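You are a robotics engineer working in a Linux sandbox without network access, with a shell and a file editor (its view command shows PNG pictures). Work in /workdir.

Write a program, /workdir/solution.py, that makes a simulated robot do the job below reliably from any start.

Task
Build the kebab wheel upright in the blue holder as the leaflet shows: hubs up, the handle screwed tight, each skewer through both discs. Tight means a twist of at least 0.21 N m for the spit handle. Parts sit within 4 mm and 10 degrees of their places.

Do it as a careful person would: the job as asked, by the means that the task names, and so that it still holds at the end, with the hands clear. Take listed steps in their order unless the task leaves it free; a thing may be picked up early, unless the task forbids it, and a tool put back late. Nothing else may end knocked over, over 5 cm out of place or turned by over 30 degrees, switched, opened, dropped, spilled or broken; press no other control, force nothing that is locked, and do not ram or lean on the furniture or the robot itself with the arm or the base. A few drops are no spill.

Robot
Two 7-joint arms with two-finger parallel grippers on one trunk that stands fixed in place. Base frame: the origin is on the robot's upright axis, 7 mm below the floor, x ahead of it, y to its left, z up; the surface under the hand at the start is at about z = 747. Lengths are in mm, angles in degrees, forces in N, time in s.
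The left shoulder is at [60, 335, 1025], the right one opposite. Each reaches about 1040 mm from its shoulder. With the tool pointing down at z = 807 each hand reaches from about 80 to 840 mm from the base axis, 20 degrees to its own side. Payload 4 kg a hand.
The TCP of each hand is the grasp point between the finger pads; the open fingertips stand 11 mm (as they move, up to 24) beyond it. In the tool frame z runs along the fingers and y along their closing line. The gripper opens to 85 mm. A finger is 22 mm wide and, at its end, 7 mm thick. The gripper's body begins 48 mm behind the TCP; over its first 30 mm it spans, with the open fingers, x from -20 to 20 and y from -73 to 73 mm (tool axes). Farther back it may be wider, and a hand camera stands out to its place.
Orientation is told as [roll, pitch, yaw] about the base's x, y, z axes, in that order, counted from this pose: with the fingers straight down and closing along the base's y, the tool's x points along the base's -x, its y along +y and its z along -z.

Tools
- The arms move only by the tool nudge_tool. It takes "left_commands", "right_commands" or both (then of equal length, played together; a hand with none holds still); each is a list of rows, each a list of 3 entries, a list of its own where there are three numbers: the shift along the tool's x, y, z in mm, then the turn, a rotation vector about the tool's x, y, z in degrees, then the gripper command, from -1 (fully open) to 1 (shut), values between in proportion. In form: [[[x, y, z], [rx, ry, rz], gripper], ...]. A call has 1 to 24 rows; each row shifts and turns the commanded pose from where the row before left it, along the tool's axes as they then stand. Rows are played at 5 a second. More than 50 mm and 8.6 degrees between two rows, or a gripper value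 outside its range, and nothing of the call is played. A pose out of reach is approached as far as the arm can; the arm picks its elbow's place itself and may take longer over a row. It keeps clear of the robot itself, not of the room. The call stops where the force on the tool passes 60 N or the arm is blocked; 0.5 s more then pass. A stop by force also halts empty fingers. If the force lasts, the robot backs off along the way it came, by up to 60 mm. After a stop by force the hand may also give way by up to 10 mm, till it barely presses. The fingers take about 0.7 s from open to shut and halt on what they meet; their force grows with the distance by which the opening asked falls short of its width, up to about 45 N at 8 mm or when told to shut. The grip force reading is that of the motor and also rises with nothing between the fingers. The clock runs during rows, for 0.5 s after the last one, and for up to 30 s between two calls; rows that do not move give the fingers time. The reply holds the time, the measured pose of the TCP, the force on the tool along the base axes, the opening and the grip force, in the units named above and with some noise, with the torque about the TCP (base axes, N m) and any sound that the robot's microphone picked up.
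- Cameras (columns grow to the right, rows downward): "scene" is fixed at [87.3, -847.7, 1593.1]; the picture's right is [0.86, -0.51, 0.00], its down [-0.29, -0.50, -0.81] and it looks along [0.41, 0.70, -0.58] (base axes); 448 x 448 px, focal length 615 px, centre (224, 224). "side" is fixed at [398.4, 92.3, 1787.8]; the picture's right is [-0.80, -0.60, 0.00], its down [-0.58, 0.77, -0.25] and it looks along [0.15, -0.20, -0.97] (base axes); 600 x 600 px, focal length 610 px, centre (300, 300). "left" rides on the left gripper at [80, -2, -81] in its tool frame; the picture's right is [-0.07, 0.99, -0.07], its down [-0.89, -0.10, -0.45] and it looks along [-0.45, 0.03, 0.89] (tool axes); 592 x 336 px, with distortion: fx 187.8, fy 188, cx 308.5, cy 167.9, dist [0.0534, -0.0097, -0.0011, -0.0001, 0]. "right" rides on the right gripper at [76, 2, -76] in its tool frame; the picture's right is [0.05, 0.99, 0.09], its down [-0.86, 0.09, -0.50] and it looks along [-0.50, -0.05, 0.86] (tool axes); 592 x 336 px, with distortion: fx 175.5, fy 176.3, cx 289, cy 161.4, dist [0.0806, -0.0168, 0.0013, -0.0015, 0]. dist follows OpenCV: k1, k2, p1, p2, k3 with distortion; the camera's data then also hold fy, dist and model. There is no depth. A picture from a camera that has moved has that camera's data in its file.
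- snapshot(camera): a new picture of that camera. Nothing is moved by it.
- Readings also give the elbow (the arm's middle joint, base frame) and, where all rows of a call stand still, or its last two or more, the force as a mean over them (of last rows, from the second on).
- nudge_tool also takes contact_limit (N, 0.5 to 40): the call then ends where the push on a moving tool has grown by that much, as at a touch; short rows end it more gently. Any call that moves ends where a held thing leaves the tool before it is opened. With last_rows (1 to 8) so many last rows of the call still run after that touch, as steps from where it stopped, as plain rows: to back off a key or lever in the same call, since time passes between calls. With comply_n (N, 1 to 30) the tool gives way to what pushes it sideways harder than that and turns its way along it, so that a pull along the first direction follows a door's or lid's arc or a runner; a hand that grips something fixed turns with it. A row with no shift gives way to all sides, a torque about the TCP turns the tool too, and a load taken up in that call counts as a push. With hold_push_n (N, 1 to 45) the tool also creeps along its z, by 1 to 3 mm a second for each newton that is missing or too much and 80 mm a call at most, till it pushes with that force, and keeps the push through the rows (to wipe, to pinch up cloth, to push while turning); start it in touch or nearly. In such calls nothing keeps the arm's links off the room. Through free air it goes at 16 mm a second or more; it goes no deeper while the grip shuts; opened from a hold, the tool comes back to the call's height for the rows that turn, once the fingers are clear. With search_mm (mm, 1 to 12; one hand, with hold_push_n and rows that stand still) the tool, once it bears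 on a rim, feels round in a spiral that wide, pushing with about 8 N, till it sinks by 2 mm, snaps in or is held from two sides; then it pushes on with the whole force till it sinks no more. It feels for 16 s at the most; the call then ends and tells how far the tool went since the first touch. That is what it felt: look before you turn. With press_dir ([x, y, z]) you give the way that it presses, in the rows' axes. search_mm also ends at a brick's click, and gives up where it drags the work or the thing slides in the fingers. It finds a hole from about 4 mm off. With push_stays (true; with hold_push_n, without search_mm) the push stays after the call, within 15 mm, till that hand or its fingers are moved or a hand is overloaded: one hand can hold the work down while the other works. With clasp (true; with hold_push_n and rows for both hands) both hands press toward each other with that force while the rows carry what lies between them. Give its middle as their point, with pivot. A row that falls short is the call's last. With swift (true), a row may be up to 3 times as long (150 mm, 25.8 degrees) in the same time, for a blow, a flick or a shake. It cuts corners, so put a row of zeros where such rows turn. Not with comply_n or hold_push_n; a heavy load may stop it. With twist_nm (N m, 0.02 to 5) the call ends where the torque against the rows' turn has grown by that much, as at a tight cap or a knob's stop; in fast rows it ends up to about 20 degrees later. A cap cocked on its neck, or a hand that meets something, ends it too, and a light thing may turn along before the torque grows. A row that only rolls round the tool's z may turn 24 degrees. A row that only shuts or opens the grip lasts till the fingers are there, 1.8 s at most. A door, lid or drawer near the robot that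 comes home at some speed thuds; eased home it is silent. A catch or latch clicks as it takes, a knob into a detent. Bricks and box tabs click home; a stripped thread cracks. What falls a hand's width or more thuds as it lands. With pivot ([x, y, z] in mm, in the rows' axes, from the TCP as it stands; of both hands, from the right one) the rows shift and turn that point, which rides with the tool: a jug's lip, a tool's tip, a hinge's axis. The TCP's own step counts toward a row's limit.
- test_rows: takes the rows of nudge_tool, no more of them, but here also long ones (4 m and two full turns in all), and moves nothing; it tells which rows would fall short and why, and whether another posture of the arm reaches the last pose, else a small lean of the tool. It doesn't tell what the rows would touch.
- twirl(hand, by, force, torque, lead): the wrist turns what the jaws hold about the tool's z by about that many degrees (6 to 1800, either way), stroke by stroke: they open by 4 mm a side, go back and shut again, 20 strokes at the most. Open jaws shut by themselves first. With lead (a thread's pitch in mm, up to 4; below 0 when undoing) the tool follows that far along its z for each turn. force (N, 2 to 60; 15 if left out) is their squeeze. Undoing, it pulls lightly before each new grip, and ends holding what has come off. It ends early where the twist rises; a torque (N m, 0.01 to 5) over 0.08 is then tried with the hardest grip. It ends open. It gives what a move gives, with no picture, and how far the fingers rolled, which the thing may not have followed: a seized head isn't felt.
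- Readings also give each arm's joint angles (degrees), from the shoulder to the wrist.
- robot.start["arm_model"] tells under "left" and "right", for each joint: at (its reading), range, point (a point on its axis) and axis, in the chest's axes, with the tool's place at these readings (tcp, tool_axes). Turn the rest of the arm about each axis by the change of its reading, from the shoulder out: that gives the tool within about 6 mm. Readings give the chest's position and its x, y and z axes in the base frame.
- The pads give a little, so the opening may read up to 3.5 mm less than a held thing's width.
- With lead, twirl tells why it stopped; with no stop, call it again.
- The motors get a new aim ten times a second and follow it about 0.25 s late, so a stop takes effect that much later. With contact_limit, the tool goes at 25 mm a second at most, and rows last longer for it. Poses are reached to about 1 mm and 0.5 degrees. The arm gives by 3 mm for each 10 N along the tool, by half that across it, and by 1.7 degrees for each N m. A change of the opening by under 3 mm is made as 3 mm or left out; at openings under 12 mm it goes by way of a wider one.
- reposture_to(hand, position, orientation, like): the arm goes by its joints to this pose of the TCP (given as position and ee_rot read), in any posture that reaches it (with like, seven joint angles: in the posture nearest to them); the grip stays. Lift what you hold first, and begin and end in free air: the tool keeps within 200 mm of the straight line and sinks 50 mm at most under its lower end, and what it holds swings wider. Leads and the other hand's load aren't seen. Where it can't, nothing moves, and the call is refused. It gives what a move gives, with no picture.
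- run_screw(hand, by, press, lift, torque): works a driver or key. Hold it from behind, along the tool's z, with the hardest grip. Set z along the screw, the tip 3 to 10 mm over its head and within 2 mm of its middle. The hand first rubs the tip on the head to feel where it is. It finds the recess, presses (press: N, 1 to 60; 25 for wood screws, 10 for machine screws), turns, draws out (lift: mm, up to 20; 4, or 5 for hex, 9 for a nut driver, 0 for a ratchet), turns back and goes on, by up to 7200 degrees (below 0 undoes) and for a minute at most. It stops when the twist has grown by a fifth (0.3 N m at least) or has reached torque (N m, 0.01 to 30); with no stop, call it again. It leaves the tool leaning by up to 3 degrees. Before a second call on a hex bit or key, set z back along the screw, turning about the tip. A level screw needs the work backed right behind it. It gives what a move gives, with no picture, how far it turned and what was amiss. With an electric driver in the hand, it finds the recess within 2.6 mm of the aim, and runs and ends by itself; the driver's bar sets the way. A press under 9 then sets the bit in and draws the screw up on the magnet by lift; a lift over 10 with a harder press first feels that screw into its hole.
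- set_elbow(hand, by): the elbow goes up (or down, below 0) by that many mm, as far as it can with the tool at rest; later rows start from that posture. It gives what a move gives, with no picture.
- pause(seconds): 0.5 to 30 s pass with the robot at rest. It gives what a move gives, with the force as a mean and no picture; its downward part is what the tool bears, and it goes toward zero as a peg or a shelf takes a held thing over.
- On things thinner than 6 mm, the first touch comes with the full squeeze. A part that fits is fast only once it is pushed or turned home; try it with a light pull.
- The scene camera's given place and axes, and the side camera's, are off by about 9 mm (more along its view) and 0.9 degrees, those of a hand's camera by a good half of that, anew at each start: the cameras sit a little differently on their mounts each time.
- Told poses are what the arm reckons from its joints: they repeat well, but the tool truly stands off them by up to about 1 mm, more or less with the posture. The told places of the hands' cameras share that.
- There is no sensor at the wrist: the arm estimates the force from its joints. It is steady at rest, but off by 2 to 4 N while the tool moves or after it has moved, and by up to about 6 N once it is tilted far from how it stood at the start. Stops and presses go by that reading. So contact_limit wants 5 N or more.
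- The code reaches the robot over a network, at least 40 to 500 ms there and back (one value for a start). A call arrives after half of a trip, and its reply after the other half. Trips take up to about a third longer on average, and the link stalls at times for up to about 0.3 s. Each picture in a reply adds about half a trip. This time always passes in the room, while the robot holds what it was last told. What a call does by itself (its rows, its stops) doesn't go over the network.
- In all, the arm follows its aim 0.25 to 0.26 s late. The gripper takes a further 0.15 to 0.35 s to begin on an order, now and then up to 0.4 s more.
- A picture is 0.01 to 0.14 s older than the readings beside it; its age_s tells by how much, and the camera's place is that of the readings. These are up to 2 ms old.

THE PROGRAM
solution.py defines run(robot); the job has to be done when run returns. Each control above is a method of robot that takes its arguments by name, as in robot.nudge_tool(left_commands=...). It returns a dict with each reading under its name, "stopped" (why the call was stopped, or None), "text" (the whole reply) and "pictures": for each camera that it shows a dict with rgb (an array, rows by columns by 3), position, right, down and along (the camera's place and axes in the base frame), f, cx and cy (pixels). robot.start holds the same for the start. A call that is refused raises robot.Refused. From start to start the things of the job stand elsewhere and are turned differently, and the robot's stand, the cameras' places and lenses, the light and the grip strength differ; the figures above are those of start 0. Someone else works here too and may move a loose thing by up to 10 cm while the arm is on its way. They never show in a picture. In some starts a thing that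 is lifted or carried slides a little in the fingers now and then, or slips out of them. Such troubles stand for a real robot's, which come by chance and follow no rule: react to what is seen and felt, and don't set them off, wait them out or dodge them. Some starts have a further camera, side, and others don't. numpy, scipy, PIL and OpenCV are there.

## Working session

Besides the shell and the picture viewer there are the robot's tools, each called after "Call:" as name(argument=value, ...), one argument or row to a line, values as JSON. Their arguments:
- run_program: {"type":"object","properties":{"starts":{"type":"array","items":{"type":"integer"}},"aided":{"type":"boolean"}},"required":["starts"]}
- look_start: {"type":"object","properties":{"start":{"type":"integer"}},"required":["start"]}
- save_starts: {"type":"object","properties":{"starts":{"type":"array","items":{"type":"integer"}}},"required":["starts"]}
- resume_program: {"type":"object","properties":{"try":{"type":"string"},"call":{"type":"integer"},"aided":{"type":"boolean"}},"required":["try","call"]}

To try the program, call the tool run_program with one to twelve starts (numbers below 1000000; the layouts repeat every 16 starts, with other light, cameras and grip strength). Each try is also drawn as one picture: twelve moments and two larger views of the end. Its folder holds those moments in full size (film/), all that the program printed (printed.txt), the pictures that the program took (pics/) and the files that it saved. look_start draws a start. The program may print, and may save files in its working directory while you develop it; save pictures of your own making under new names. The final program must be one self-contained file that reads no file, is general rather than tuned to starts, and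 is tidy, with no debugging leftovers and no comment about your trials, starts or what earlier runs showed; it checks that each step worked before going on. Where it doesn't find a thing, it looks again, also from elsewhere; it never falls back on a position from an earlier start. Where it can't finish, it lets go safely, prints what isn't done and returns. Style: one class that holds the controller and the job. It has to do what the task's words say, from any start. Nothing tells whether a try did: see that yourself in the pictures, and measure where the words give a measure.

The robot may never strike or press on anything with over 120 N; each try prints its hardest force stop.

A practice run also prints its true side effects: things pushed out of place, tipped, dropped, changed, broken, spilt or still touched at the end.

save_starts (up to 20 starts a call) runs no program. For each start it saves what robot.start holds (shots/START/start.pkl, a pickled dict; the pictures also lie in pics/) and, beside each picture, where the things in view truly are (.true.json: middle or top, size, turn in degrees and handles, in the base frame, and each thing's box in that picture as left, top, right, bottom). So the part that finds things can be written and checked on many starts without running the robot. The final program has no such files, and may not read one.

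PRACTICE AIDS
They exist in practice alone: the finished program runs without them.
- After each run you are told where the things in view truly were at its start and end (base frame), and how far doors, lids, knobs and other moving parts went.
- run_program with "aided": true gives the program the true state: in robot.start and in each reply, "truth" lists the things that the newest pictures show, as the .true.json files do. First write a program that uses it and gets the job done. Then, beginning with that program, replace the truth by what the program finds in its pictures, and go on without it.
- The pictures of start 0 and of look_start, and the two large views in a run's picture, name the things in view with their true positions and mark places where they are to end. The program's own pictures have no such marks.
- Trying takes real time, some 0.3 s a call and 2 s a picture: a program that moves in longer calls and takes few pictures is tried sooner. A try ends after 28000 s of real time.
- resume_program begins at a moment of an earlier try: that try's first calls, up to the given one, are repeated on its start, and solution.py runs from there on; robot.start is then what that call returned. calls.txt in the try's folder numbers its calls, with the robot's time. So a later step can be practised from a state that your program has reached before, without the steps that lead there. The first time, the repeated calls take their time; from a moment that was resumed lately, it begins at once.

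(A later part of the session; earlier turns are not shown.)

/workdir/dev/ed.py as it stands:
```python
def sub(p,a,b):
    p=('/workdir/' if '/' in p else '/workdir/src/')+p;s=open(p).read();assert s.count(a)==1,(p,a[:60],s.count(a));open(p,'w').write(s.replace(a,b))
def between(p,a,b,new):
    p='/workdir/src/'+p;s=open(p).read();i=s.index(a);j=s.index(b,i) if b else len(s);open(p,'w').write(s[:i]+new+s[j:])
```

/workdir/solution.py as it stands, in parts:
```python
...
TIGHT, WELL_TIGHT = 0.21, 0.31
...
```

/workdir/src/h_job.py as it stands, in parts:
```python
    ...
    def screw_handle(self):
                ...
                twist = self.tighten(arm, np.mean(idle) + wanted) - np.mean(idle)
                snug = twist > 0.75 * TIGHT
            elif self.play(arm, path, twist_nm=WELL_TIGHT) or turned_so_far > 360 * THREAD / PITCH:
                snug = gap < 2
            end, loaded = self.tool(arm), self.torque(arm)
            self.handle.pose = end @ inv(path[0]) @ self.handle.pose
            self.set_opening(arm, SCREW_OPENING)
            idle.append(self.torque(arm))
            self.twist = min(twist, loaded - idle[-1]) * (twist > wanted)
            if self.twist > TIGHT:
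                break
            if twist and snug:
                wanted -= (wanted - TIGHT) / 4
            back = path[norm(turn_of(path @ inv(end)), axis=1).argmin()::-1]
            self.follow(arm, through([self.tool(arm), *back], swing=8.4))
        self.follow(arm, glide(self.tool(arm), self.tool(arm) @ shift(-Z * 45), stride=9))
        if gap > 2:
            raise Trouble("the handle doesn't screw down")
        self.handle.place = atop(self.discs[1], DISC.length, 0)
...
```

Call:
run_program(
  starts=[53,55,56,57,58,59],
)

```text
start 53: the program ran to its end; ended at 1478 s after 533 calls; force stops 0; side effects: none; picture: runs/037_start53/film.png
truly, at the start (base frame, mm): spit rod middle [764.0, -59.0, 771.0], turned -3.0 degrees; skewer disc middle [494.0, 138.0, 757.0], turned 164.0 degrees; skewer disc middle [783.0, 244.0, 757.0], turned 168.0 degrees; spacer sleeve middle [777.0, 111.0, 805.0], turned -93.0 degrees; kebab skewer middle [583.0, -94.0, 838.0], turned -93.0 degrees; kebab skewer middle [633.0, -96.0, 838.0], turned -93.0 degrees; kebab skewer middle [581.0, -139.0, 838.0], turned -93.0 degrees; kebab skewer middle [631.0, -141.0, 838.0], turned -93.0 degrees; kebab skewer middle [579.0, -186.0, 838.0], turned -93.0 degrees; kebab skewer middle [629.0, -188.0, 838.0], turned -93.0 degrees; spit handle middle [670.0, -23.0, 761.0], turned 157.0 degrees; gas valve middle [515.0, -330.0, 779.0], turned -111.0 degrees; gas valve middle [644.0, -309.0, 779.0], turned -121.0 degrees; gas valve middle [535.0, -460.0, 779.0], turned -103.0 degrees
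truly, at the end (base frame, mm): spit rod middle [629.0, 53.0, 863.0], turned 26.0 degrees; skewer disc middle [629.0, 53.0, 825.0], turned -156.0 degrees; skewer disc middle [629.0, 53.0, 943.0], turned 144.0 degrees; spacer sleeve middle [629.0, 53.0, 884.0], turned -84.0 degrees; kebab skewer middle [671.0, 72.0, 886.0], turned -104.0 degrees; kebab skewer middle [593.0, 80.0, 886.0], turned -45.0 degrees; kebab skewer middle [588.0, 34.0, 886.0], turned -1.0 degrees; kebab skewer middle [635.0, 99.0, 886.0], turned -91.0 degrees; kebab skewer middle [666.0, 25.0, 886.0], turned -75.0 degrees; kebab skewer middle [625.0, 8.0, 886.0], turned -105.0 degrees; spit handle middle [629.0, 53.0, 975.0], turned 62.0 degrees; gas valve middle [515.0, -330.0, 779.0], turned -111.0 degrees; gas valve middle [535.0, -460.0, 779.0], turned -103.0 degrees; gas valve middle [646.0, -422.0, 779.0], turned -71.0 degrees; gas valve middle [644.0, -309.0, 779.0], turned -121.0 degrees; igniter cell middle [756.0, -333.0, 776.0], turned -93.0 degrees
The wheel is built; its handle took 0.39 N m.

start 55: the program ran to its end; ended at 1409 s after 577 calls; force stops 0; side effects: none; picture: runs/037_start55/film.png
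truly, at the start (base frame, mm): spit rod middle [739.0, -39.0, 764.0], turned 4.0 degrees; skewer disc middle [501.0, 184.0, 749.0], turned -124.0 degrees; skewer disc middle [711.0, 283.0, 749.0], turned 69.0 degrees; spacer sleeve middle [732.0, 132.0, 798.0], turned -86.0 degrees; kebab skewer middle [563.0, -94.0, 831.0], turned -86.0 degrees; kebab skewer middle [613.0, -90.0, 831.0], turned -86.0 degrees; kebab skewer middle [567.0, -139.0, 831.0], turned -86.0 degrees; kebab skewer middle [617.0, -135.0, 831.0], turned -86.0 degrees; kebab skewer middle [570.0, -186.0, 831.0], turned -86.0 degrees; kebab skewer middle [620.0, -182.0, 831.0], turned -86.0 degrees; spit handle middle [641.0, 144.0, 754.0], turned -32.0 degrees; gas valve middle [562.0, -375.0, 772.0], turned -87.0 degrees; gas valve middle [656.0, -295.0, 772.0], turned -93.0 degrees
truly, at the end (base frame, mm): spit rod middle [592.0, 58.0, 856.0], turned 33.0 degrees; skewer disc middle [592.0, 58.0, 817.0], turned -87.0 degrees; skewer disc middle [592.0, 58.0, 936.0], turned 32.0 degrees; spacer sleeve middle [593.0, 58.0, 877.0], turned -8.0 degrees; kebab skewer middle [631.0, 81.0, 879.0], turned -120.0 degrees; kebab skewer middle [552.0, 79.0, 879.0], turned -30.0 degrees; kebab skewer middle [553.0, 34.0, 879.0], turned 0.0 degrees; kebab skewer middle [591.0, 103.0, 879.0], turned -120.0 degrees; kebab skewer middle [633.0, 36.0, 879.0], turned -44.0 degrees; kebab skewer middle [593.0, 11.0, 879.0], turned -121.0 degrees; spit handle middle [592.0, 58.0, 968.0], turned 156.0 degrees; gas valve middle [562.0, -375.0, 772.0], turned -87.0 degrees; gas valve middle [605.0, -430.0, 772.0], turned -132.0 degrees; gas valve middle [656.0, -295.0, 772.0], turned -93.0 degrees; gas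 valve middle [700.0, -386.0, 772.0], turned -73.0 degrees; igniter cell middle [763.0, -312.0, 769.0], turned -86.0 degrees
The wheel is built; its handle took 0.34 N m.

start 56: the program ran to its end; ended at 1395 s after 561 calls; force stops 0; side effects: none; picture: runs/037_start56/film.png
truly, at the start (base frame, mm): spit rod middle [697.0, -23.0, 757.0], turned 0.0 degrees; skewer disc middle [393.0, 64.0, 742.0], turned 22.0 degrees; skewer disc middle [471.0, 268.0, 742.0], turned 179.0 degrees; spacer sleeve middle [703.0, 148.0, 791.0], turned -90.0 degrees; kebab skewer middle [517.0, -64.0, 824.0], turned -90.0 degrees; kebab skewer middle [567.0, -65.0, 824.0], turned -90.0 degrees; kebab skewer middle [518.0, -109.0, 824.0], turned -90.0 degrees; kebab skewer middle [568.0, -110.0, 824.0], turned -90.0 degrees; kebab skewer middle [517.0, -156.0, 824.0], turned -90.0 degrees; kebab skewer middle [567.0, -157.0, 824.0], turned -90.0 degrees; spit handle middle [623.0, 46.0, 747.0], turned -59.0 degrees; gas valve middle [480.0, -283.0, 765.0], turned -120.0 degrees; gas valve middle [565.0, -326.0, 765.0], turned -101.0 degrees; gas valve middle [482.0, -411.0, 765.0], turned -96.0 degrees; gas valve middle [568.0, -417.0, 765.0], turned -109.0 degrees; igniter cell middle [700.0, -297.0, 762.0], turned -90.0 degrees
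truly, at the end (base frame, mm): spit rod middle [557.0, 84.0, 849.0], turned 149.0 degrees; skewer disc middle [558.0, 84.0, 810.0], turned 29.0 degrees; skewer disc middle [557.0, 84.0, 929.0], turned -151.0 degrees; spacer sleeve middle [557.0, 84.0, 870.0], turned -107.0 degrees; kebab skewer middle [598.0, 107.0, 872.0], turned -120.0 degrees; kebab skewer middle [518.0, 108.0, 872.0], turned -120.0 degrees; kebab skewer middle [558.0, 131.0, 872.0], turned -105.0 degrees; kebab skewer middle [519.0, 63.0, 872.0], turned -135.0 degrees; kebab skewer middle [596.0, 60.0, 872.0], turned -60.0 degrees; kebab skewer middle [557.0, 38.0, 872.0], turned -76.0 degrees; spit handle middle [557.0, 84.0, 961.0], turned 61.0 degrees; gas valve middle [482.0, -411.0, 765.0], turned -96.0 degrees; gas valve middle [480.0, -283.0, 765.0], turned -120.0 degrees; gas valve middle [565.0, -326.0, 765.0], turned -101.0 degrees; gas valve middle [568.0, -417.0, 765.0], turned -109.0 degrees; igniter module middle [688.0, -351.0, 770.0], turned -96.0 degrees
Setback: the skewer disc slipped out of the fingers
The wheel is built; its handle took 0.23 N m.

start 57: the program ran to its end; ended at 1352 s after 524 calls; force stops 0; side effects: none; picture: runs/037_start57/film.png
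truly, at the start (base frame, mm): spit rod middle [727.0, -175.0, 771.0], turned -6.0 degrees; skewer disc middle [446.0, 104.0, 756.0], turned 80.0 degrees; skewer disc middle [786.0, 216.0, 756.0], turned -134.0 degrees; spacer sleeve middle [749.0, -5.0, 804.0], turned -96.0 degrees; kebab skewer middle [544.0, -200.0, 838.0], turned -96.0 degrees; kebab skewer middle [594.0, -205.0, 838.0], turned -96.0 degrees; kebab skewer middle [540.0, -245.0, 837.0], turned -96.0 degrees; kebab skewer middle [590.0, -250.0, 837.0], turned -96.0 degrees; kebab skewer middle [536.0, -292.0, 837.0], turned -96.0 degrees; kebab skewer middle [586.0, -297.0, 837.0], turned -96.0 degrees; spit handle middle [668.0, -177.0, 760.0], turned -141.0 degrees; gas valve middle [478.0, -421.0, 778.0], turned -140.0 degrees; gas valve middle [510.0, -487.0, 778.0], turned -102.0 degrees; gas valve middle [591.0, -499.0, 778.0], turned -131.0 degrees; gas valve middle [643.0, -455.0, 778.0], turned -88.0 degrees; igniter cell middle [705.0, -448.0, 776.0], turned -96.0 degrees
truly, at the end (base frame, mm): spit rod middle [598.0, -56.0, 862.0], turned 24.0 degrees; skewer disc middle [598.0, -56.0, 824.0], turned 145.0 degrees; skewer disc middle [598.0, -56.0, 943.0], turned 84.0 degrees; spacer sleeve middle [599.0, -55.0, 883.0], turned -99.0 degrees; kebab skewer middle [641.0, -36.0, 885.0], turned -118.0 degrees; kebab skewer middle [603.0, -8.0, 885.0], turned -120.0 degrees; kebab skewer middle [635.0, -84.0, 885.0], turned 46.0 degrees; kebab skewer middle [556.0, -74.0, 885.0], turned 15.0 degrees; kebab skewer middle [562.0, -30.0, 885.0], turned -59.0 degrees; kebab skewer middle [593.0, -103.0, 885.0], turned -75.0 degrees; spit handle middle [598.0, -56.0, 975.0], turned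 59.0 degrees; gas valve middle [478.0, -421.0, 778.0], turned -140.0 degrees; gas valve middle [510.0, -487.0, 778.0], turned -102.0 degrees; gas valve middle [591.0, -499.0, 778.0], turned -131.0 degrees; gas valve middle [643.0, -455.0, 778.0], turned -88.0 degrees; igniter cell middle [705.0, -448.0, 776.0], turned -96.0 degrees
The wheel is built; its handle took 0.35 N m.

start 58: the program ran to its end; ended at 1309 s after 555 calls; force stops 0; side effects: none; picture: runs/037_start58/film.png
truly, at the start (base frame, mm): spit rod middle [784.0, 1.0, 765.0], turned 4.0 degrees; skewer disc middle [647.0, 296.0, 750.0], turned 127.0 degrees; skewer disc middle [514.0, 96.0, 750.0], turned 95.0 degrees; spacer sleeve middle [776.0, 172.0, 798.0], turned -86.0 degrees; kebab skewer middle [608.0, -56.0, 831.0], turned -86.0 degrees; kebab skewer middle [658.0, -52.0, 831.0], turned -86.0 degrees; kebab skewer middle [612.0, -101.0, 831.0], turned -86.0 degrees; kebab skewer middle [662.0, -97.0, 831.0], turned -86.0 degrees; kebab skewer middle [616.0, -148.0, 831.0], turned -86.0 degrees; kebab skewer middle [666.0, -144.0, 831.0], turned -86.0 degrees; spit handle middle [741.0, -185.0, 754.0], turned 46.0 degrees; gas valve middle [620.0, -341.0, 772.0], turned -107.0 degrees; gas valve middle [686.0, -262.0, 772.0], turned -130.0 degrees; gas valve middle [615.0, -390.0, 772.0], turned -64.0 degrees
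truly, at the end (base frame, mm): spit rod middle [636.0, 96.0, 856.0], turned 33.0 degrees; skewer disc middle [636.0, 96.0, 937.0], turned 154.0 degrees; skewer disc middle [636.0, 96.0, 818.0], turned 92.0 degrees; spacer sleeve middle [636.0, 95.0, 877.0], turned -123.0 degrees; kebab skewer middle [675.0, 122.0, 879.0], turned -97.0 degrees; kebab skewer middle [594.0, 115.0, 879.0], turned -31.0 degrees; kebab skewer middle [633.0, 142.0, 879.0], turned -120.0 degrees; kebab skewer middle [599.0, 72.0, 879.0], turned -15.0 degrees; kebab skewer middle [676.0, 75.0, 879.0], turned -75.0 degrees; kebab skewer middle [640.0, 51.0, 879.0], turned -120.0 degrees; spit handle middle [636.0, 96.0, 969.0], turned -150.0 degrees; gas valve middle [615.0, -390.0, 772.0], turned -64.0 degrees; gas valve middle [620.0, -341.0, 772.0], turned -107.0 degrees; gas valve middle [686.0, -262.0, 772.0], turned -130.0 degrees; gas valve middle [723.0, -395.0, 772.0], turned -90.0 degrees
The wheel is built; its handle took 0.31 N m.

start 59: the program ran to its end; ended at 1516 s after 602 calls; force stops 0; side effects: none; picture: runs/037_start59/film.png
truly, at the start (base frame, mm): spit rod middle [754.0, -24.0, 771.0], turned 5.0 degrees; skewer disc middle [521.0, 178.0, 756.0], turned -21.0 degrees; skewer disc middle [599.0, 362.0, 756.0], turned 9.0 degrees; spacer sleeve middle [744.0, 146.0, 804.0], turned -85.0 degrees; kebab skewer middle [579.0, -83.0, 837.0], turned -85.0 degrees; kebab skewer middle [628.0, -78.0, 837.0], turned -85.0 degrees; kebab skewer middle [583.0, -128.0, 837.0], turned -85.0 degrees; kebab skewer middle [633.0, -123.0, 837.0], turned -85.0 degrees; kebab skewer middle [587.0, -175.0, 837.0], turned -85.0 degrees; kebab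 skewer middle [637.0, -170.0, 837.0], turned -85.0 degrees; spit handle middle [488.0, -21.0, 760.0], turned 172.0 degrees; gas valve middle [552.0, -363.0, 778.0], turned -85.0 degrees; gas valve middle [707.0, -305.0, 778.0], turned -76.0 degrees; gas valve middle [681.0, -367.0, 778.0], turned -97.0 degrees
truly, at the end (base frame, mm): spit rod middle [605.0, 69.0, 862.0], turned 34.0 degrees; skewer disc middle [605.0, 69.0, 824.0], turned 153.0 degrees; skewer disc middle [605.0, 69.0, 943.0], turned -147.0 degrees; spacer sleeve middle [605.0, 69.0, 883.0], turned -114.0 degrees; kebab skewer middle [643.0, 93.0, 885.0], turned -134.0 degrees; kebab skewer middle [602.0, 116.0, 885.0], turned -75.0 degrees; kebab skewer middle [567.0, 44.0, 885.0], turned 0.0 degrees; kebab skewer middle [564.0, 89.0, 885.0], turned -60.0 degrees; kebab skewer middle [646.0, 48.0, 885.0], turned -60.0 degrees; kebab skewer middle [608.0, 24.0, 885.0], turned -121.0 degrees; spit handle middle [605.0, 69.0, 975.0], turned 75.0 degrees; gas valve middle [552.0, -363.0, 778.0], turned -85.0 degrees; gas valve middle [652.0, -424.0, 778.0], turned -107.0 degrees; gas valve middle [681.0, -367.0, 778.0], turned -97.0 degrees; gas valve middle [707.0, -305.0, 778.0], turned -76.0 degrees; igniter module middle [766.0, -359.0, 783.0], turned -76.0 degrees
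Setback: the skewer disc is no longer where it was
The wheel is built; its handle took 0.36 N m.
```

```bash
cd /workdir && python3 dev/endpics.py 037; ls runs/037_start56; grep -n "" runs/037_start56/calls.txt | sed -n 1,5p | cut -c1-300; cat dev/endpics.py
```

```text
calls.txt
film
film.png
pics
printed.txt
solution.py
1:1 2.4 s nudge_tool
2:2 4.9 s nudge_tool
3:3 8.2 s reposture_to
4:4 10.3 s nudge_tool
5:5 10.5 s snapshot
import cv2,numpy as np,glob,sys
ims=[]
for d in sorted(glob.glob(f'/workdir/runs/{sys.argv[1]}_*')):
    fs=sorted(glob.glob(d+'/pics/*.png'),key=lambda f:int(f.split('/')[-1].split('_')[0]))
    for f in fs[-3:]:
        im=cv2.imread(f)[:,96:496].copy();cv2.putText(im,d.split('_')[-1],(5,20),0,0.6,(0,255,255),2);ims.append(im)
ims+=[np.zeros_like(ims[0])]*(-len(ims)%6)
cv2.imwrite('/workdir/view/a.png',cv2.resize(np.vstack([np.hstack(ims[i:i+6]) for i in range(0,len(ims),6)]),None,fx=0.8,fy=0.8,interpolation=cv2.INTER_AREA))
```

View /workdir/runs/037_start56/film.png

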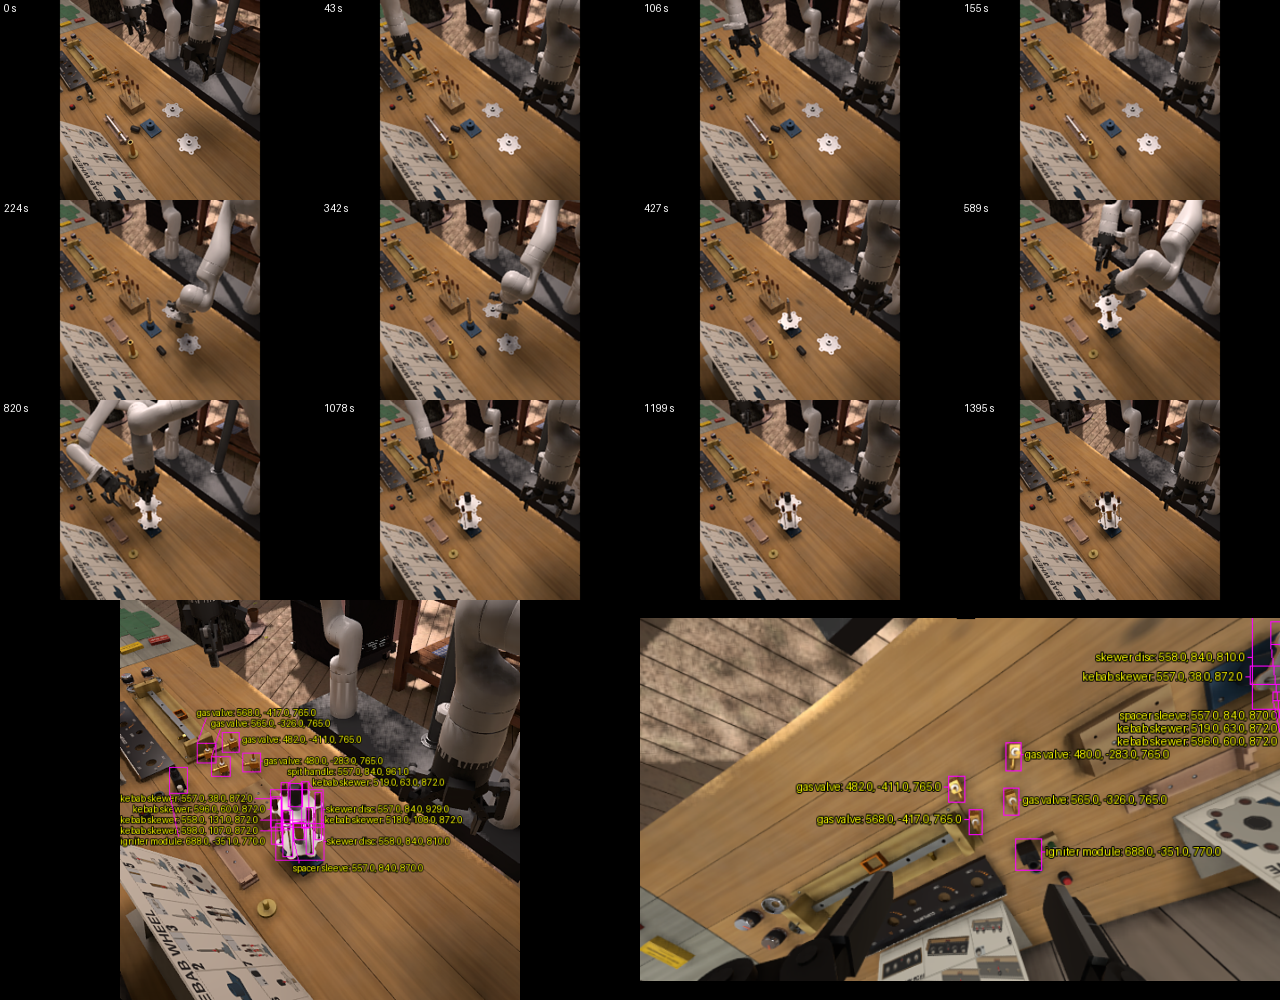

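View /workdir/view/a.png

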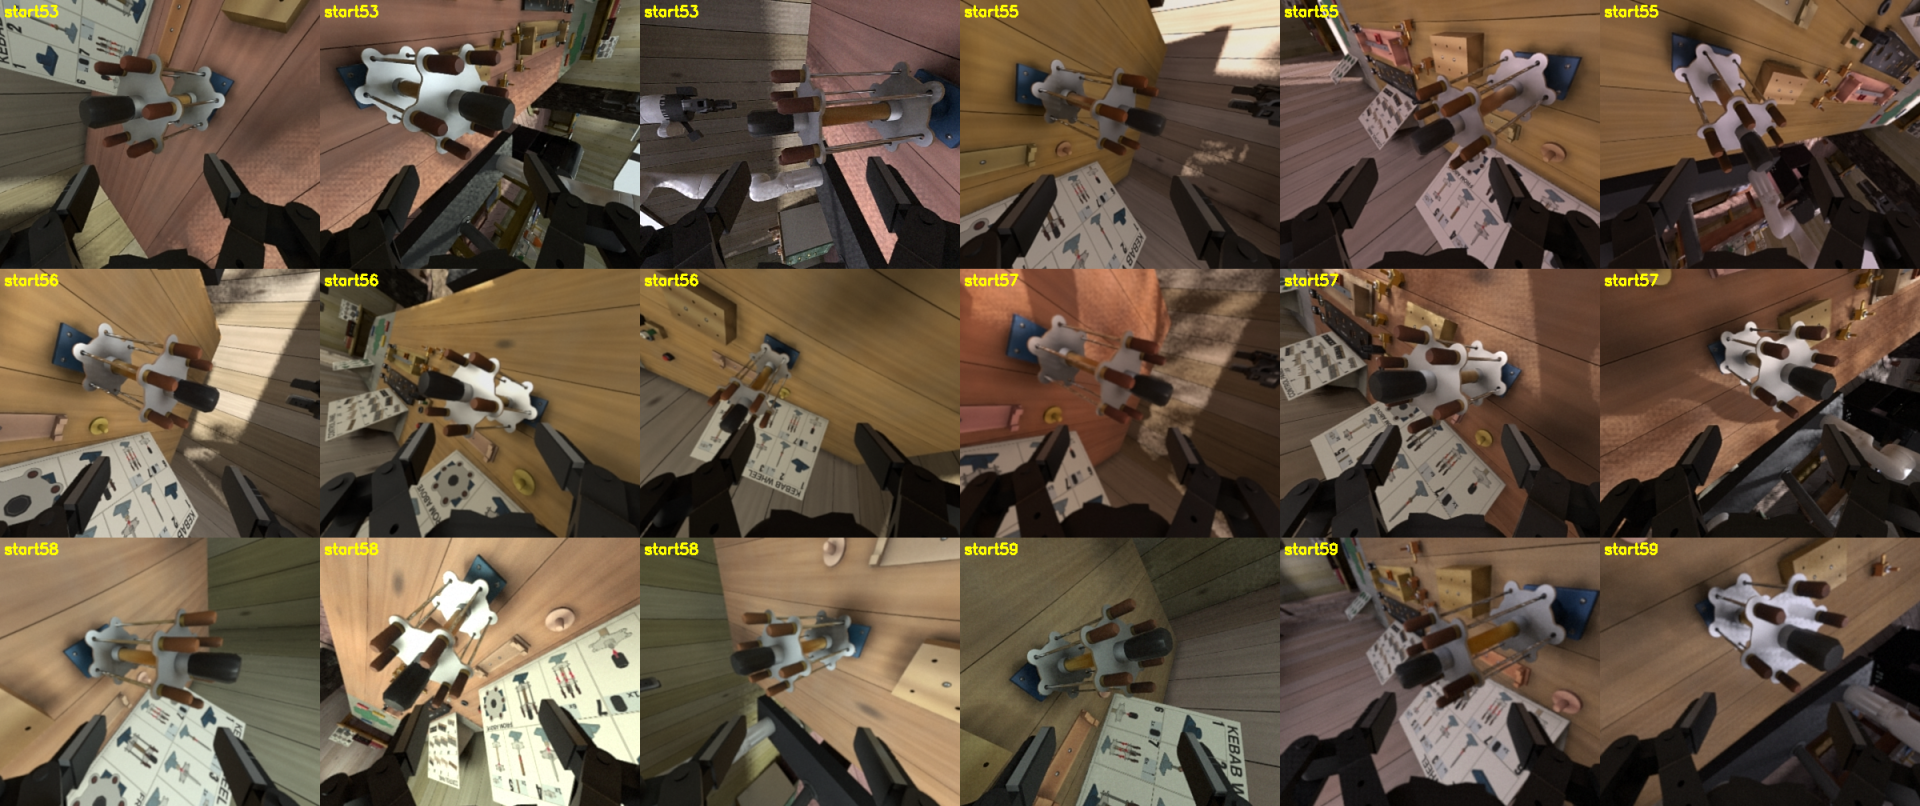

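```bash
cd /workdir; awk '$2>780 && $2<1080' runs/037_start56/calls.txt | awk '{printf "%s:%s:%s ", $1,$2,substr($4,1,1)}'
```

```text
313:781.3:n 314:783.0:n 315:784.4:n 316:789.9:n 317:791.2:n 318:791.3:s 319:791.6:s 320:793.4:n 321:794.6:n 322:796.1:n 323:802.8:n 324:804.0:n 325:805.5:n 326:811.0:n 327:812.2:n 328:812.4:s 329:812.7:s 330:814.8:n 331:820.2:n 332:821.5:n 333:823.0:n 334:828.6:n 335:829.9:n 336:830.0:s 337:830.3:s 338:832.3:n 339:838.1:n 340:839.4:n 341:840.9:n 342:846.3:n 343:847.6:n 344:847.8:s 345:848.0:s 346:849.8:n 347:851.1:n 348:852.6:n 349:858.0:n 350:859.3:n 351:860.9:n 352:866.3:n 353:867.6:n 354:867.8:s 355:868.0:s 356:870.0:n 357:875.7:n 358:877.1:n 359:881.4:n 360:881.6:s 361:881.9:s 362:883.6:n 363:885.2:n 364:886.5:n 365:887.8:n 366:889.0:n 367:890.3:n 368:892.3:n 369:894.7:n 370:896.9:n 371:902.5:n 372:904.3:n 373:906.2:n 374:910.5:n 375:919.5:n 376:925.1:n 377:928.2:n 378:928.3:s 379:930.2:n 380:932.6:n 381:934.1:n 382:937.9:n 383:942.3:n 384:946.4:n 385:946.5:s 386:946.8:s 387:949.8:n 388:951.7:n 389:951.9:s 390:952.1:s 391:955.1:n 392:961.9:n 393:963.8:n 394:964.0:s 395:964.2:s 396:967.6:n 397:969.9:n 398:970.0:s 399:970.3:s 400:973.9:n 401:979.5:n 402:981.9:n 403:984.5:r 404:986.4:n 405:995.3:n 406:1001.0:n 407:1004.0:n 408:1004.2:s 409:1006.0:n 410:1008.5:n 411:1009.9:n 412:1013.7:n 413:1018.5:n 414:1023.5:n 415:1023.7:s 416:1023.9:s 417:1027.5:n 418:1027.6:s 419:1027.9:s 420:1030.8:n 421:1032.1:n 422:1033.3:n 423:1040.2:n 424:1041.9:n 425:1043.4:n 426:1045.6:n 427:1045.8:s 428:1046.0:s 429:1050.5:n 430:1056.2:n 431:1058.5:n 432:1060.3:n 433:1069.8:n 434:1075.2:n 435:1077.9:n 436:1078.1:s 437:1079.7:n 
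```

```bash
cd /workdir && cat > /tmp/e2.py <<'EOF'
exec(open('/workdir/dev/ed.py').read())
sub('h_job.py', '''            self.twist = min(twist, loaded - idle[-1]) * (twist > wanted)
            if self.twist > TIGHT:
''', '''            self.twist = max(self.twist, min(twist, loaded - idle[-1]) * (twist > wanted))
            if self.twist > (wanted + TIGHT) / 2:
''')
EOF
python3 /tmp/e2.py && ./build.sh && md5sum solution.py && sed -n '/def screw_handle/,/self.handle.place = atop/p' solution.py
```

```text
72d3572075d6bb4ebfd0fe2afefb9753  solution.py
    def screw_handle(self):
        """Runs the handle down its thread stroke by stroke, then tightens it.

        The twist counts only as far as it is felt both while turning and as the fingers let go of it.
        """
        arm, grasp, angle = self.reach_handle()
        idle, wanted, snug = [], WELL_TIGHT, False
        for turned_so_far in range(0, 14 * 360, angle):
            gap, twist = self.grip_handle(arm, grasp), 0.0
            path = self.stroke(self.tool(arm), angle)
            if snug:
                twist = self.tighten(arm, np.mean(idle) + wanted) - np.mean(idle)
                snug = twist > 0.75 * TIGHT
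            elif self.play(arm, path, twist_nm=WELL_TIGHT) or turned_so_far > 360 * THREAD / PITCH:
                snug = gap < 2
            end, loaded = self.tool(arm), self.torque(arm)
            self.handle.pose = end @ inv(path[0]) @ self.handle.pose
            self.set_opening(arm, SCREW_OPENING)
            idle.append(self.torque(arm))
            self.twist = max(self.twist, min(twist, loaded - idle[-1]) * (twist > wanted))
            if self.twist > (wanted + TIGHT) / 2:
                break
            if twist and snug:
                wanted -= (wanted - TIGHT) / 4
            back = path[norm(turn_of(path @ inv(end)), axis=1).argmin()::-1]
            self.follow(arm, through([self.tool(arm), *back], swing=8.4))
        self.follow(arm, glide(self.tool(arm), self.tool(arm) @ shift(-Z * 45), stride=9))
        if gap > 2:
            raise Trouble("the handle doesn't screw down")
        self.handle.place = atop(self.discs[1], DISC.length, 0)
```

Call:
run_program(
  starts=[60,61,62,63,64,65],
)

```text
start 60: the program ran to its end; ended at 1551 s after 597 calls; force stops 0; side effects: none; picture: runs/038_start60/film.png
truly, at the start (base frame, mm): spit rod middle [785.0, -117.0, 755.0], turned -2.0 degrees; skewer disc middle [553.0, 276.0, 740.0], turned 69.0 degrees; skewer disc middle [700.0, 224.0, 740.0], turned 7.0 degrees; spacer sleeve middle [795.0, 54.0, 789.0], turned -92.0 degrees; kebab skewer middle [605.0, -154.0, 822.0], turned -92.0 degrees; kebab skewer middle [655.0, -156.0, 822.0], turned -92.0 degrees; kebab skewer middle [604.0, -199.0, 822.0], turned -92.0 degrees; kebab skewer middle [654.0, -201.0, 822.0], turned -92.0 degrees; kebab skewer middle [602.0, -246.0, 822.0], turned -92.0 degrees;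 kebab skewer middle [652.0, -248.0, 822.0], turned -92.0 degrees; spit handle middle [681.0, -118.0, 745.0], turned -20.0 degrees; gas valve middle [585.0, -372.0, 763.0], turned -140.0 degrees; gas valve middle [677.0, -357.0, 763.0], turned -90.0 degrees; gas valve middle [622.0, -456.0, 763.0], turned -50.0 degrees; gas valve middle [671.0, -496.0, 763.0], turned -40.0 degrees
truly, at the end (base frame, mm): spit rod middle [649.0, -7.0, 847.0], turned 28.0 degrees; skewer disc middle [649.0, -7.0, 927.0], turned 148.0 degrees; skewer disc middle [649.0, -7.0, 808.0], turned 28.0 degrees; spacer sleeve middle [649.0, -7.0, 868.0], turned -109.0 degrees; kebab skewer middle [690.0, 15.0, 869.0], turned -117.0 degrees; kebab skewer middle [651.0, 39.0, 869.0], turned -90.0 degrees; kebab skewer middle [687.0, -32.0, 869.0], turned 31.0 degrees; kebab skewer middle [608.0, -28.0, 870.0], turned 30.0 degrees; kebab skewer middle [648.0, -51.0, 870.0], turned -16.0 degrees; kebab skewer middle [610.0, 18.0, 869.0], turned -150.0 degrees; spit handle middle [649.0, -7.0, 959.0], turned 65.0 degrees; gas valve middle [585.0, -372.0, 763.0], turned -140.0 degrees; gas valve middle [622.0, -456.0, 763.0], turned -50.0 degrees; gas valve middle [677.0, -357.0, 763.0], turned -90.0 degrees; gas valve middle [671.0, -496.0, 763.0], turned -40.0 degrees; igniter module middle [765.0, -456.0, 768.0], turned -87.0 degrees
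The wheel is built; its handle took 0.38 N m.

start 61: the program ran to its end; ended at 1358 s after 511 calls; force stops 0; side effects: none; picture: runs/038_start61/film.png
truly, at the start (base frame, mm): spit rod middle [770.0, -70.0, 765.0], turned 5.0 degrees; skewer disc middle [504.0, 160.0, 750.0], turned 180.0 degrees; skewer disc middle [736.0, 361.0, 750.0], turned -27.0 degrees; spacer sleeve middle [761.0, 100.0, 798.0], turned -85.0 degrees; kebab skewer middle [594.0, -128.0, 831.0], turned -85.0 degrees; kebab skewer middle [644.0, -124.0, 831.0], turned -85.0 degrees; kebab skewer middle [599.0, -173.0, 831.0], turned -85.0 degrees; kebab skewer middle [648.0, -169.0, 831.0], turned -85.0 degrees; kebab skewer middle [603.0, -220.0, 831.0], turned -85.0 degrees; kebab skewer middle [652.0, -216.0, 831.0], turned -85.0 degrees; spit handle middle [508.0, 44.0, 754.0], turned 16.0 degrees; gas valve middle [551.0, -384.0, 772.0], turned -97.0 degrees
truly, at the end (base frame, mm): spit rod middle [621.0, 24.0, 856.0], turned -26.0 degrees; skewer disc middle [621.0, 24.0, 818.0], turned -26.0 degrees; skewer disc middle [621.0, 24.0, 937.0], turned -147.0 degrees; spacer sleeve middle [621.0, 24.0, 877.0], turned -125.0 degrees; kebab skewer middle [660.0, 49.0, 879.0], turned -120.0 degrees; kebab skewer middle [620.0, 70.0, 879.0], turned -91.0 degrees; kebab skewer middle [580.0, 45.0, 879.0], turned -61.0 degrees; kebab skewer middle [583.0, -1.0, 879.0], turned 30.0 degrees; kebab skewer middle [662.0, 2.0, 879.0], turned -75.0 degrees; kebab skewer middle [624.0, -21.0, 879.0], turned -121.0 degrees; spit handle middle [621.0, 24.0, 969.0], turned 72.0 degrees; gas valve middle [551.0, -384.0, 772.0], turned -97.0 degrees; gas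 valve middle [644.0, -449.0, 772.0], turned -69.0 degrees; gas valve middle [730.0, -361.0, 772.0], turned -99.0 degrees; gas valve middle [721.0, -463.0, 772.0], turned -85.0 degrees; igniter cell middle [797.0, -343.0, 770.0], turned -85.0 degrees
The wheel is built; its handle took 0.49 N m.

start 62: the program ran to its end; ended at 1294 s after 542 calls; force stops 0; side effects: none; picture: runs/038_start62/film.png
truly, at the start (base frame, mm): spit rod middle [747.0, -74.0, 767.0], turned -6.0 degrees; skewer disc middle [595.0, 251.0, 753.0], turned -165.0 degrees; skewer disc middle [752.0, 207.0, 753.0], turned 109.0 degrees; spacer sleeve middle [770.0, 95.0, 801.0], turned -96.0 degrees; kebab skewer middle [564.0, -98.0, 834.0], turned -96.0 degrees; kebab skewer middle [614.0, -103.0, 834.0], turned -96.0 degrees; kebab skewer middle [560.0, -143.0, 834.0], turned -96.0 degrees; kebab skewer middle [610.0, -148.0, 834.0], turned -96.0 degrees; kebab skewer middle [555.0, -190.0, 834.0], turned -96.0 degrees; kebab skewer middle [605.0, -195.0, 834.0], turned -96.0 degrees; spit handle middle [526.0, 117.0, 757.0], turned -25.0 degrees; gas valve middle [530.0, -326.0, 775.0], turned -100.0 degrees; gas valve middle [623.0, -335.0, 775.0], turned -145.0 degrees; gas valve middle [562.0, -393.0, 775.0], turned -66.0 degrees; gas valve middle [606.0, -433.0, 775.0], turned -65.0 degrees; igniter cell middle [723.0, -347.0, 772.0], turned -96.0 degrees
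truly, at the end (base frame, mm): spit rod middle [619.0, 46.0, 859.0], turned 25.0 degrees; skewer disc middle [619.0, 46.0, 821.0], turned -157.0 degrees; skewer disc middle [619.0, 46.0, 939.0], turned 84.0 degrees; spacer sleeve middle [619.0, 45.0, 880.0], turned -100.0 degrees; kebab skewer middle [662.0, 65.0, 882.0], turned -116.0 degrees; kebab skewer middle [577.0, 26.0, 882.0], turned -15.0 degrees; kebab skewer middle [623.0, 93.0, 882.0], turned -76.0 degrees; kebab skewer middle [616.0, 0.0, 882.0], turned -136.0 degrees; kebab skewer middle [656.0, 18.0, 882.0], turned -73.0 degrees; kebab skewer middle [581.0, 72.0, 882.0], turned -150.0 degrees; spit handle middle [619.0, 46.0, 971.0], turned 65.0 degrees; gas valve middle [530.0, -326.0, 775.0], turned -100.0 degrees; gas valve middle [562.0, -393.0, 775.0], turned -66.0 degrees; gas valve middle [606.0, -433.0, 775.0], turned -65.0 degrees; gas valve middle [623.0, -335.0, 775.0], turned -145.0 degrees; igniter module middle [708.0, -434.0, 780.0], turned -115.0 degrees
The wheel is built; its handle took 0.35 N m.

start 63: the program ran to its end; ended at 1510 s after 548 calls; force stops 0; side effects: none; picture: runs/038_start63/film.png
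truly, at the start (base frame, mm): spit rod middle [747.0, -138.0, 761.0], turned -6.0 degrees; skewer disc middle [455.0, 19.0, 746.0], turned 159.0 degrees; skewer disc middle [812.0, 294.0, 746.0], turned -161.0 degrees; spacer sleeve middle [770.0, 31.0, 795.0], turned -96.0 degrees; kebab skewer middle [565.0, -163.0, 828.0], turned -96.0 degrees; kebab skewer middle [614.0, -168.0, 828.0], turned -96.0 degrees; kebab skewer middle [561.0, -208.0, 828.0], turned -96.0 degrees; kebab skewer middle [610.0, -213.0, 828.0], turned -96.0 degrees; kebab skewer middle [556.0, -255.0, 828.0], turned -96.0 degrees; kebab skewer middle [606.0, -260.0, 828.0], turned -96.0 degrees; spit handle middle [724.0, 144.0, 751.0], turned -102.0 degrees; gas valve middle [568.0, -368.0, 769.0], turned -76.0 degrees
truly, at the end (base frame, mm): spit rod middle [619.0, -19.0, 853.0], turned 22.0 degrees; skewer disc middle [619.0, -19.0, 814.0], turned -158.0 degrees; skewer disc middle [619.0, -19.0, 933.0], turned 141.0 degrees; spacer sleeve middle [619.0, -18.0, 874.0], turned -107.0 degrees; kebab skewer middle [663.0, -1.0, 875.0], turned -120.0 degrees; kebab skewer middle [627.0, 27.0, 875.0], turned -106.0 degrees; kebab skewer middle [655.0, -48.0, 876.0], turned 30.0 degrees; kebab skewer middle [577.0, -35.0, 876.0], turned 15.0 degrees; kebab skewer middle [612.0, -63.0, 876.0], turned 14.0 degrees; kebab skewer middle [584.0, 9.0, 875.0], turned -151.0 degrees; spit handle middle [619.0, -19.0, 965.0], turned 71.0 degrees; gas valve middle [568.0, -368.0, 769.0], turned -76.0 degrees; gas valve middle [481.0, -488.0, 769.0], turned -102.0 degrees; gas valve middle [604.0, -433.0, 769.0], turned -85.0 degrees; gas valve middle [594.0, -521.0, 769.0], turned -133.0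 degrees; igniter module middle [693.0, -451.0, 774.0], turned -49.0 degrees
Setback: the skewer disc is no longer where it was
The wheel is built; its handle took 0.26 N m.

start 64: the program ran to its end; ended at 1352 s after 580 calls; force stops 0; side effects: none; picture: runs/038_start64/film.png
truly, at the start (base frame, mm): spit rod middle [707.0, -84.0, 771.0], turned -1.0 degrees; skewer disc middle [414.0, 43.0, 756.0], turned 84.0 degrees; skewer disc middle [618.0, 257.0, 756.0], turned -114.0 degrees; spacer sleeve middle [714.0, 87.0, 804.0], turned -91.0 degrees; kebab skewer middle [527.0, -125.0, 837.0], turned -91.0 degrees; kebab skewer middle [577.0, -126.0, 837.0], turned -91.0 degrees; kebab skewer middle [528.0, -170.0, 837.0], turned -91.0 degrees; kebab skewer middle [578.0, -171.0, 837.0], turned -91.0 degrees; kebab skewer middle [527.0, -218.0, 837.0], turned -91.0 degrees; kebab skewer middle [577.0, -218.0, 837.0], turned -91.0 degrees; spit handle middle [766.0, 14.0, 760.0], turned -58.0 degrees; gas valve middle [483.0, -364.0, 778.0], turned -38.0 degrees; gas valve middle [471.0, -430.0, 778.0], turned -58.0 degrees; gas valve middle [615.0, -348.0, 778.0], turned -100.0 degrees
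truly, at the end (base frame, mm): spit rod middle [568.0, 23.0, 862.0], turned 148.0 degrees; skewer disc middle [568.0, 23.0, 824.0], turned 149.0 degrees; skewer disc middle [568.0, 23.0, 943.0], turned -92.0 degrees; spacer sleeve middle [568.0, 22.0, 883.0], turned -92.0 degrees; kebab skewer middle [610.0, 44.0, 885.0], turned -120.0 degrees; kebab skewer middle [570.0, 69.0, 885.0], turned -91.0 degrees; kebab skewer middle [527.0, 1.0, 885.0], turned 0.0 degrees; kebab skewer middle [529.0, 48.0, 885.0], turned -165.0 degrees; kebab skewer middle [607.0, -1.0, 885.0], turned -59.0 degrees; kebab skewer middle [567.0, -22.0, 885.0], turned -75.0 degrees; spit handle middle [568.0, 23.0, 975.0], turned 128.0 degrees; gas valve middle [483.0, -364.0, 778.0], turned -38.0 degrees; gas valve middle [471.0, -430.0, 778.0], turned -58.0 degrees; gas valve middle [562.0, -468.0, 778.0], turned -60.0 degrees; gas valve middle [615.0, -348.0, 778.0], turned -100.0 degrees; igniter cell middle [710.0, -358.0, 775.0], turned -91.0 degrees
The wheel is built; its handle took 0.27 N m.

start 65: the program ran to its end; ended at 1360 s after 571 calls; force stops 0; side effects: none; picture: runs/038_start65/film.png
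truly, at the start (base frame, mm): spit rod middle [676.0, 0.0, 755.0], turned 0.0 degrees; skewer disc middle [424.0, 251.0, 740.0], turned -144.0 degrees; skewer disc middle [571.0, 256.0, 740.0], turned 65.0 degrees; spacer sleeve middle [680.0, 171.0, 788.0], turned -90.0 degrees; kebab skewer middle [497.0, -44.0, 821.0], turned -90.0 degrees; kebab skewer middle [547.0, -44.0, 821.0], turned -90.0 degrees; kebab skewer middle [497.0, -89.0, 821.0], turned -90.0 degrees; kebab skewer middle [547.0, -89.0, 821.0], turned -90.0 degrees; kebab skewer middle [498.0, -136.0, 821.0], turned -90.0 degrees; kebab skewer middle [548.0, -136.0, 821.0], turned -90.0 degrees; spit handle middle [465.0, 126.0, 744.0], turned 73.0 degrees; gas valve middle [510.0, -259.0, 762.0], turned -88.0 degrees; gas valve middle [531.0, -322.0, 762.0], turned -121.0 degrees; gas valve middle [505.0, -399.0, 762.0], turned -127.0 degrees; igniter cell middle [682.0, -274.0, 760.0], turned -90.0 degrees; gas valve middle [575.0, -387.0, 762.0], turned -75.0 degrees
truly, at the end (base frame, mm): spit rod middle [535.0, 105.0, 846.0], turned 149.0 degrees; skewer disc middle [535.0, 105.0, 927.0], turned 28.0 degrees; skewer disc middle [535.0, 105.0, 808.0], turned 89.0 degrees; spacer sleeve middle [535.0, 105.0, 867.0], turned -108.0 degrees; kebab skewer middle [537.0, 150.0, 869.0], turned -90.0 degrees; kebab skewer middle [576.0, 126.0, 869.0], turned -60.0 degrees; kebab skewer middle [494.0, 82.0, 869.0], turned 0.0 degrees; kebab skewer middle [496.0, 130.0, 869.0], turned 45.0 degrees; kebab skewer middle [534.0, 59.0, 869.0], turned -75.0 degrees; kebab skewer middle [575.0, 81.0, 869.0], turned -120.0 degrees; spit handle middle [535.0, 105.0, 959.0], turned 118.0 degrees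; gas valve middle [505.0, -399.0, 762.0], turned -127.0 degrees; gas valve middle [531.0, -322.0, 762.0], turned -121.0 degrees; gas valve middle [575.0, -387.0, 762.0], turned -75.0 degrees; gas valve middle [510.0, -259.0, 762.0], turned -88.0 degrees; igniter module middle [662.0, -370.0, 767.0], turned -49.0 degrees
Setback: the skewer disc was not between the fingers
The wheel is built; its handle took 0.34 N m.
```

```bash
cd /workdir && python3 dev/endpics.py 038
```

```text
(no output)
```

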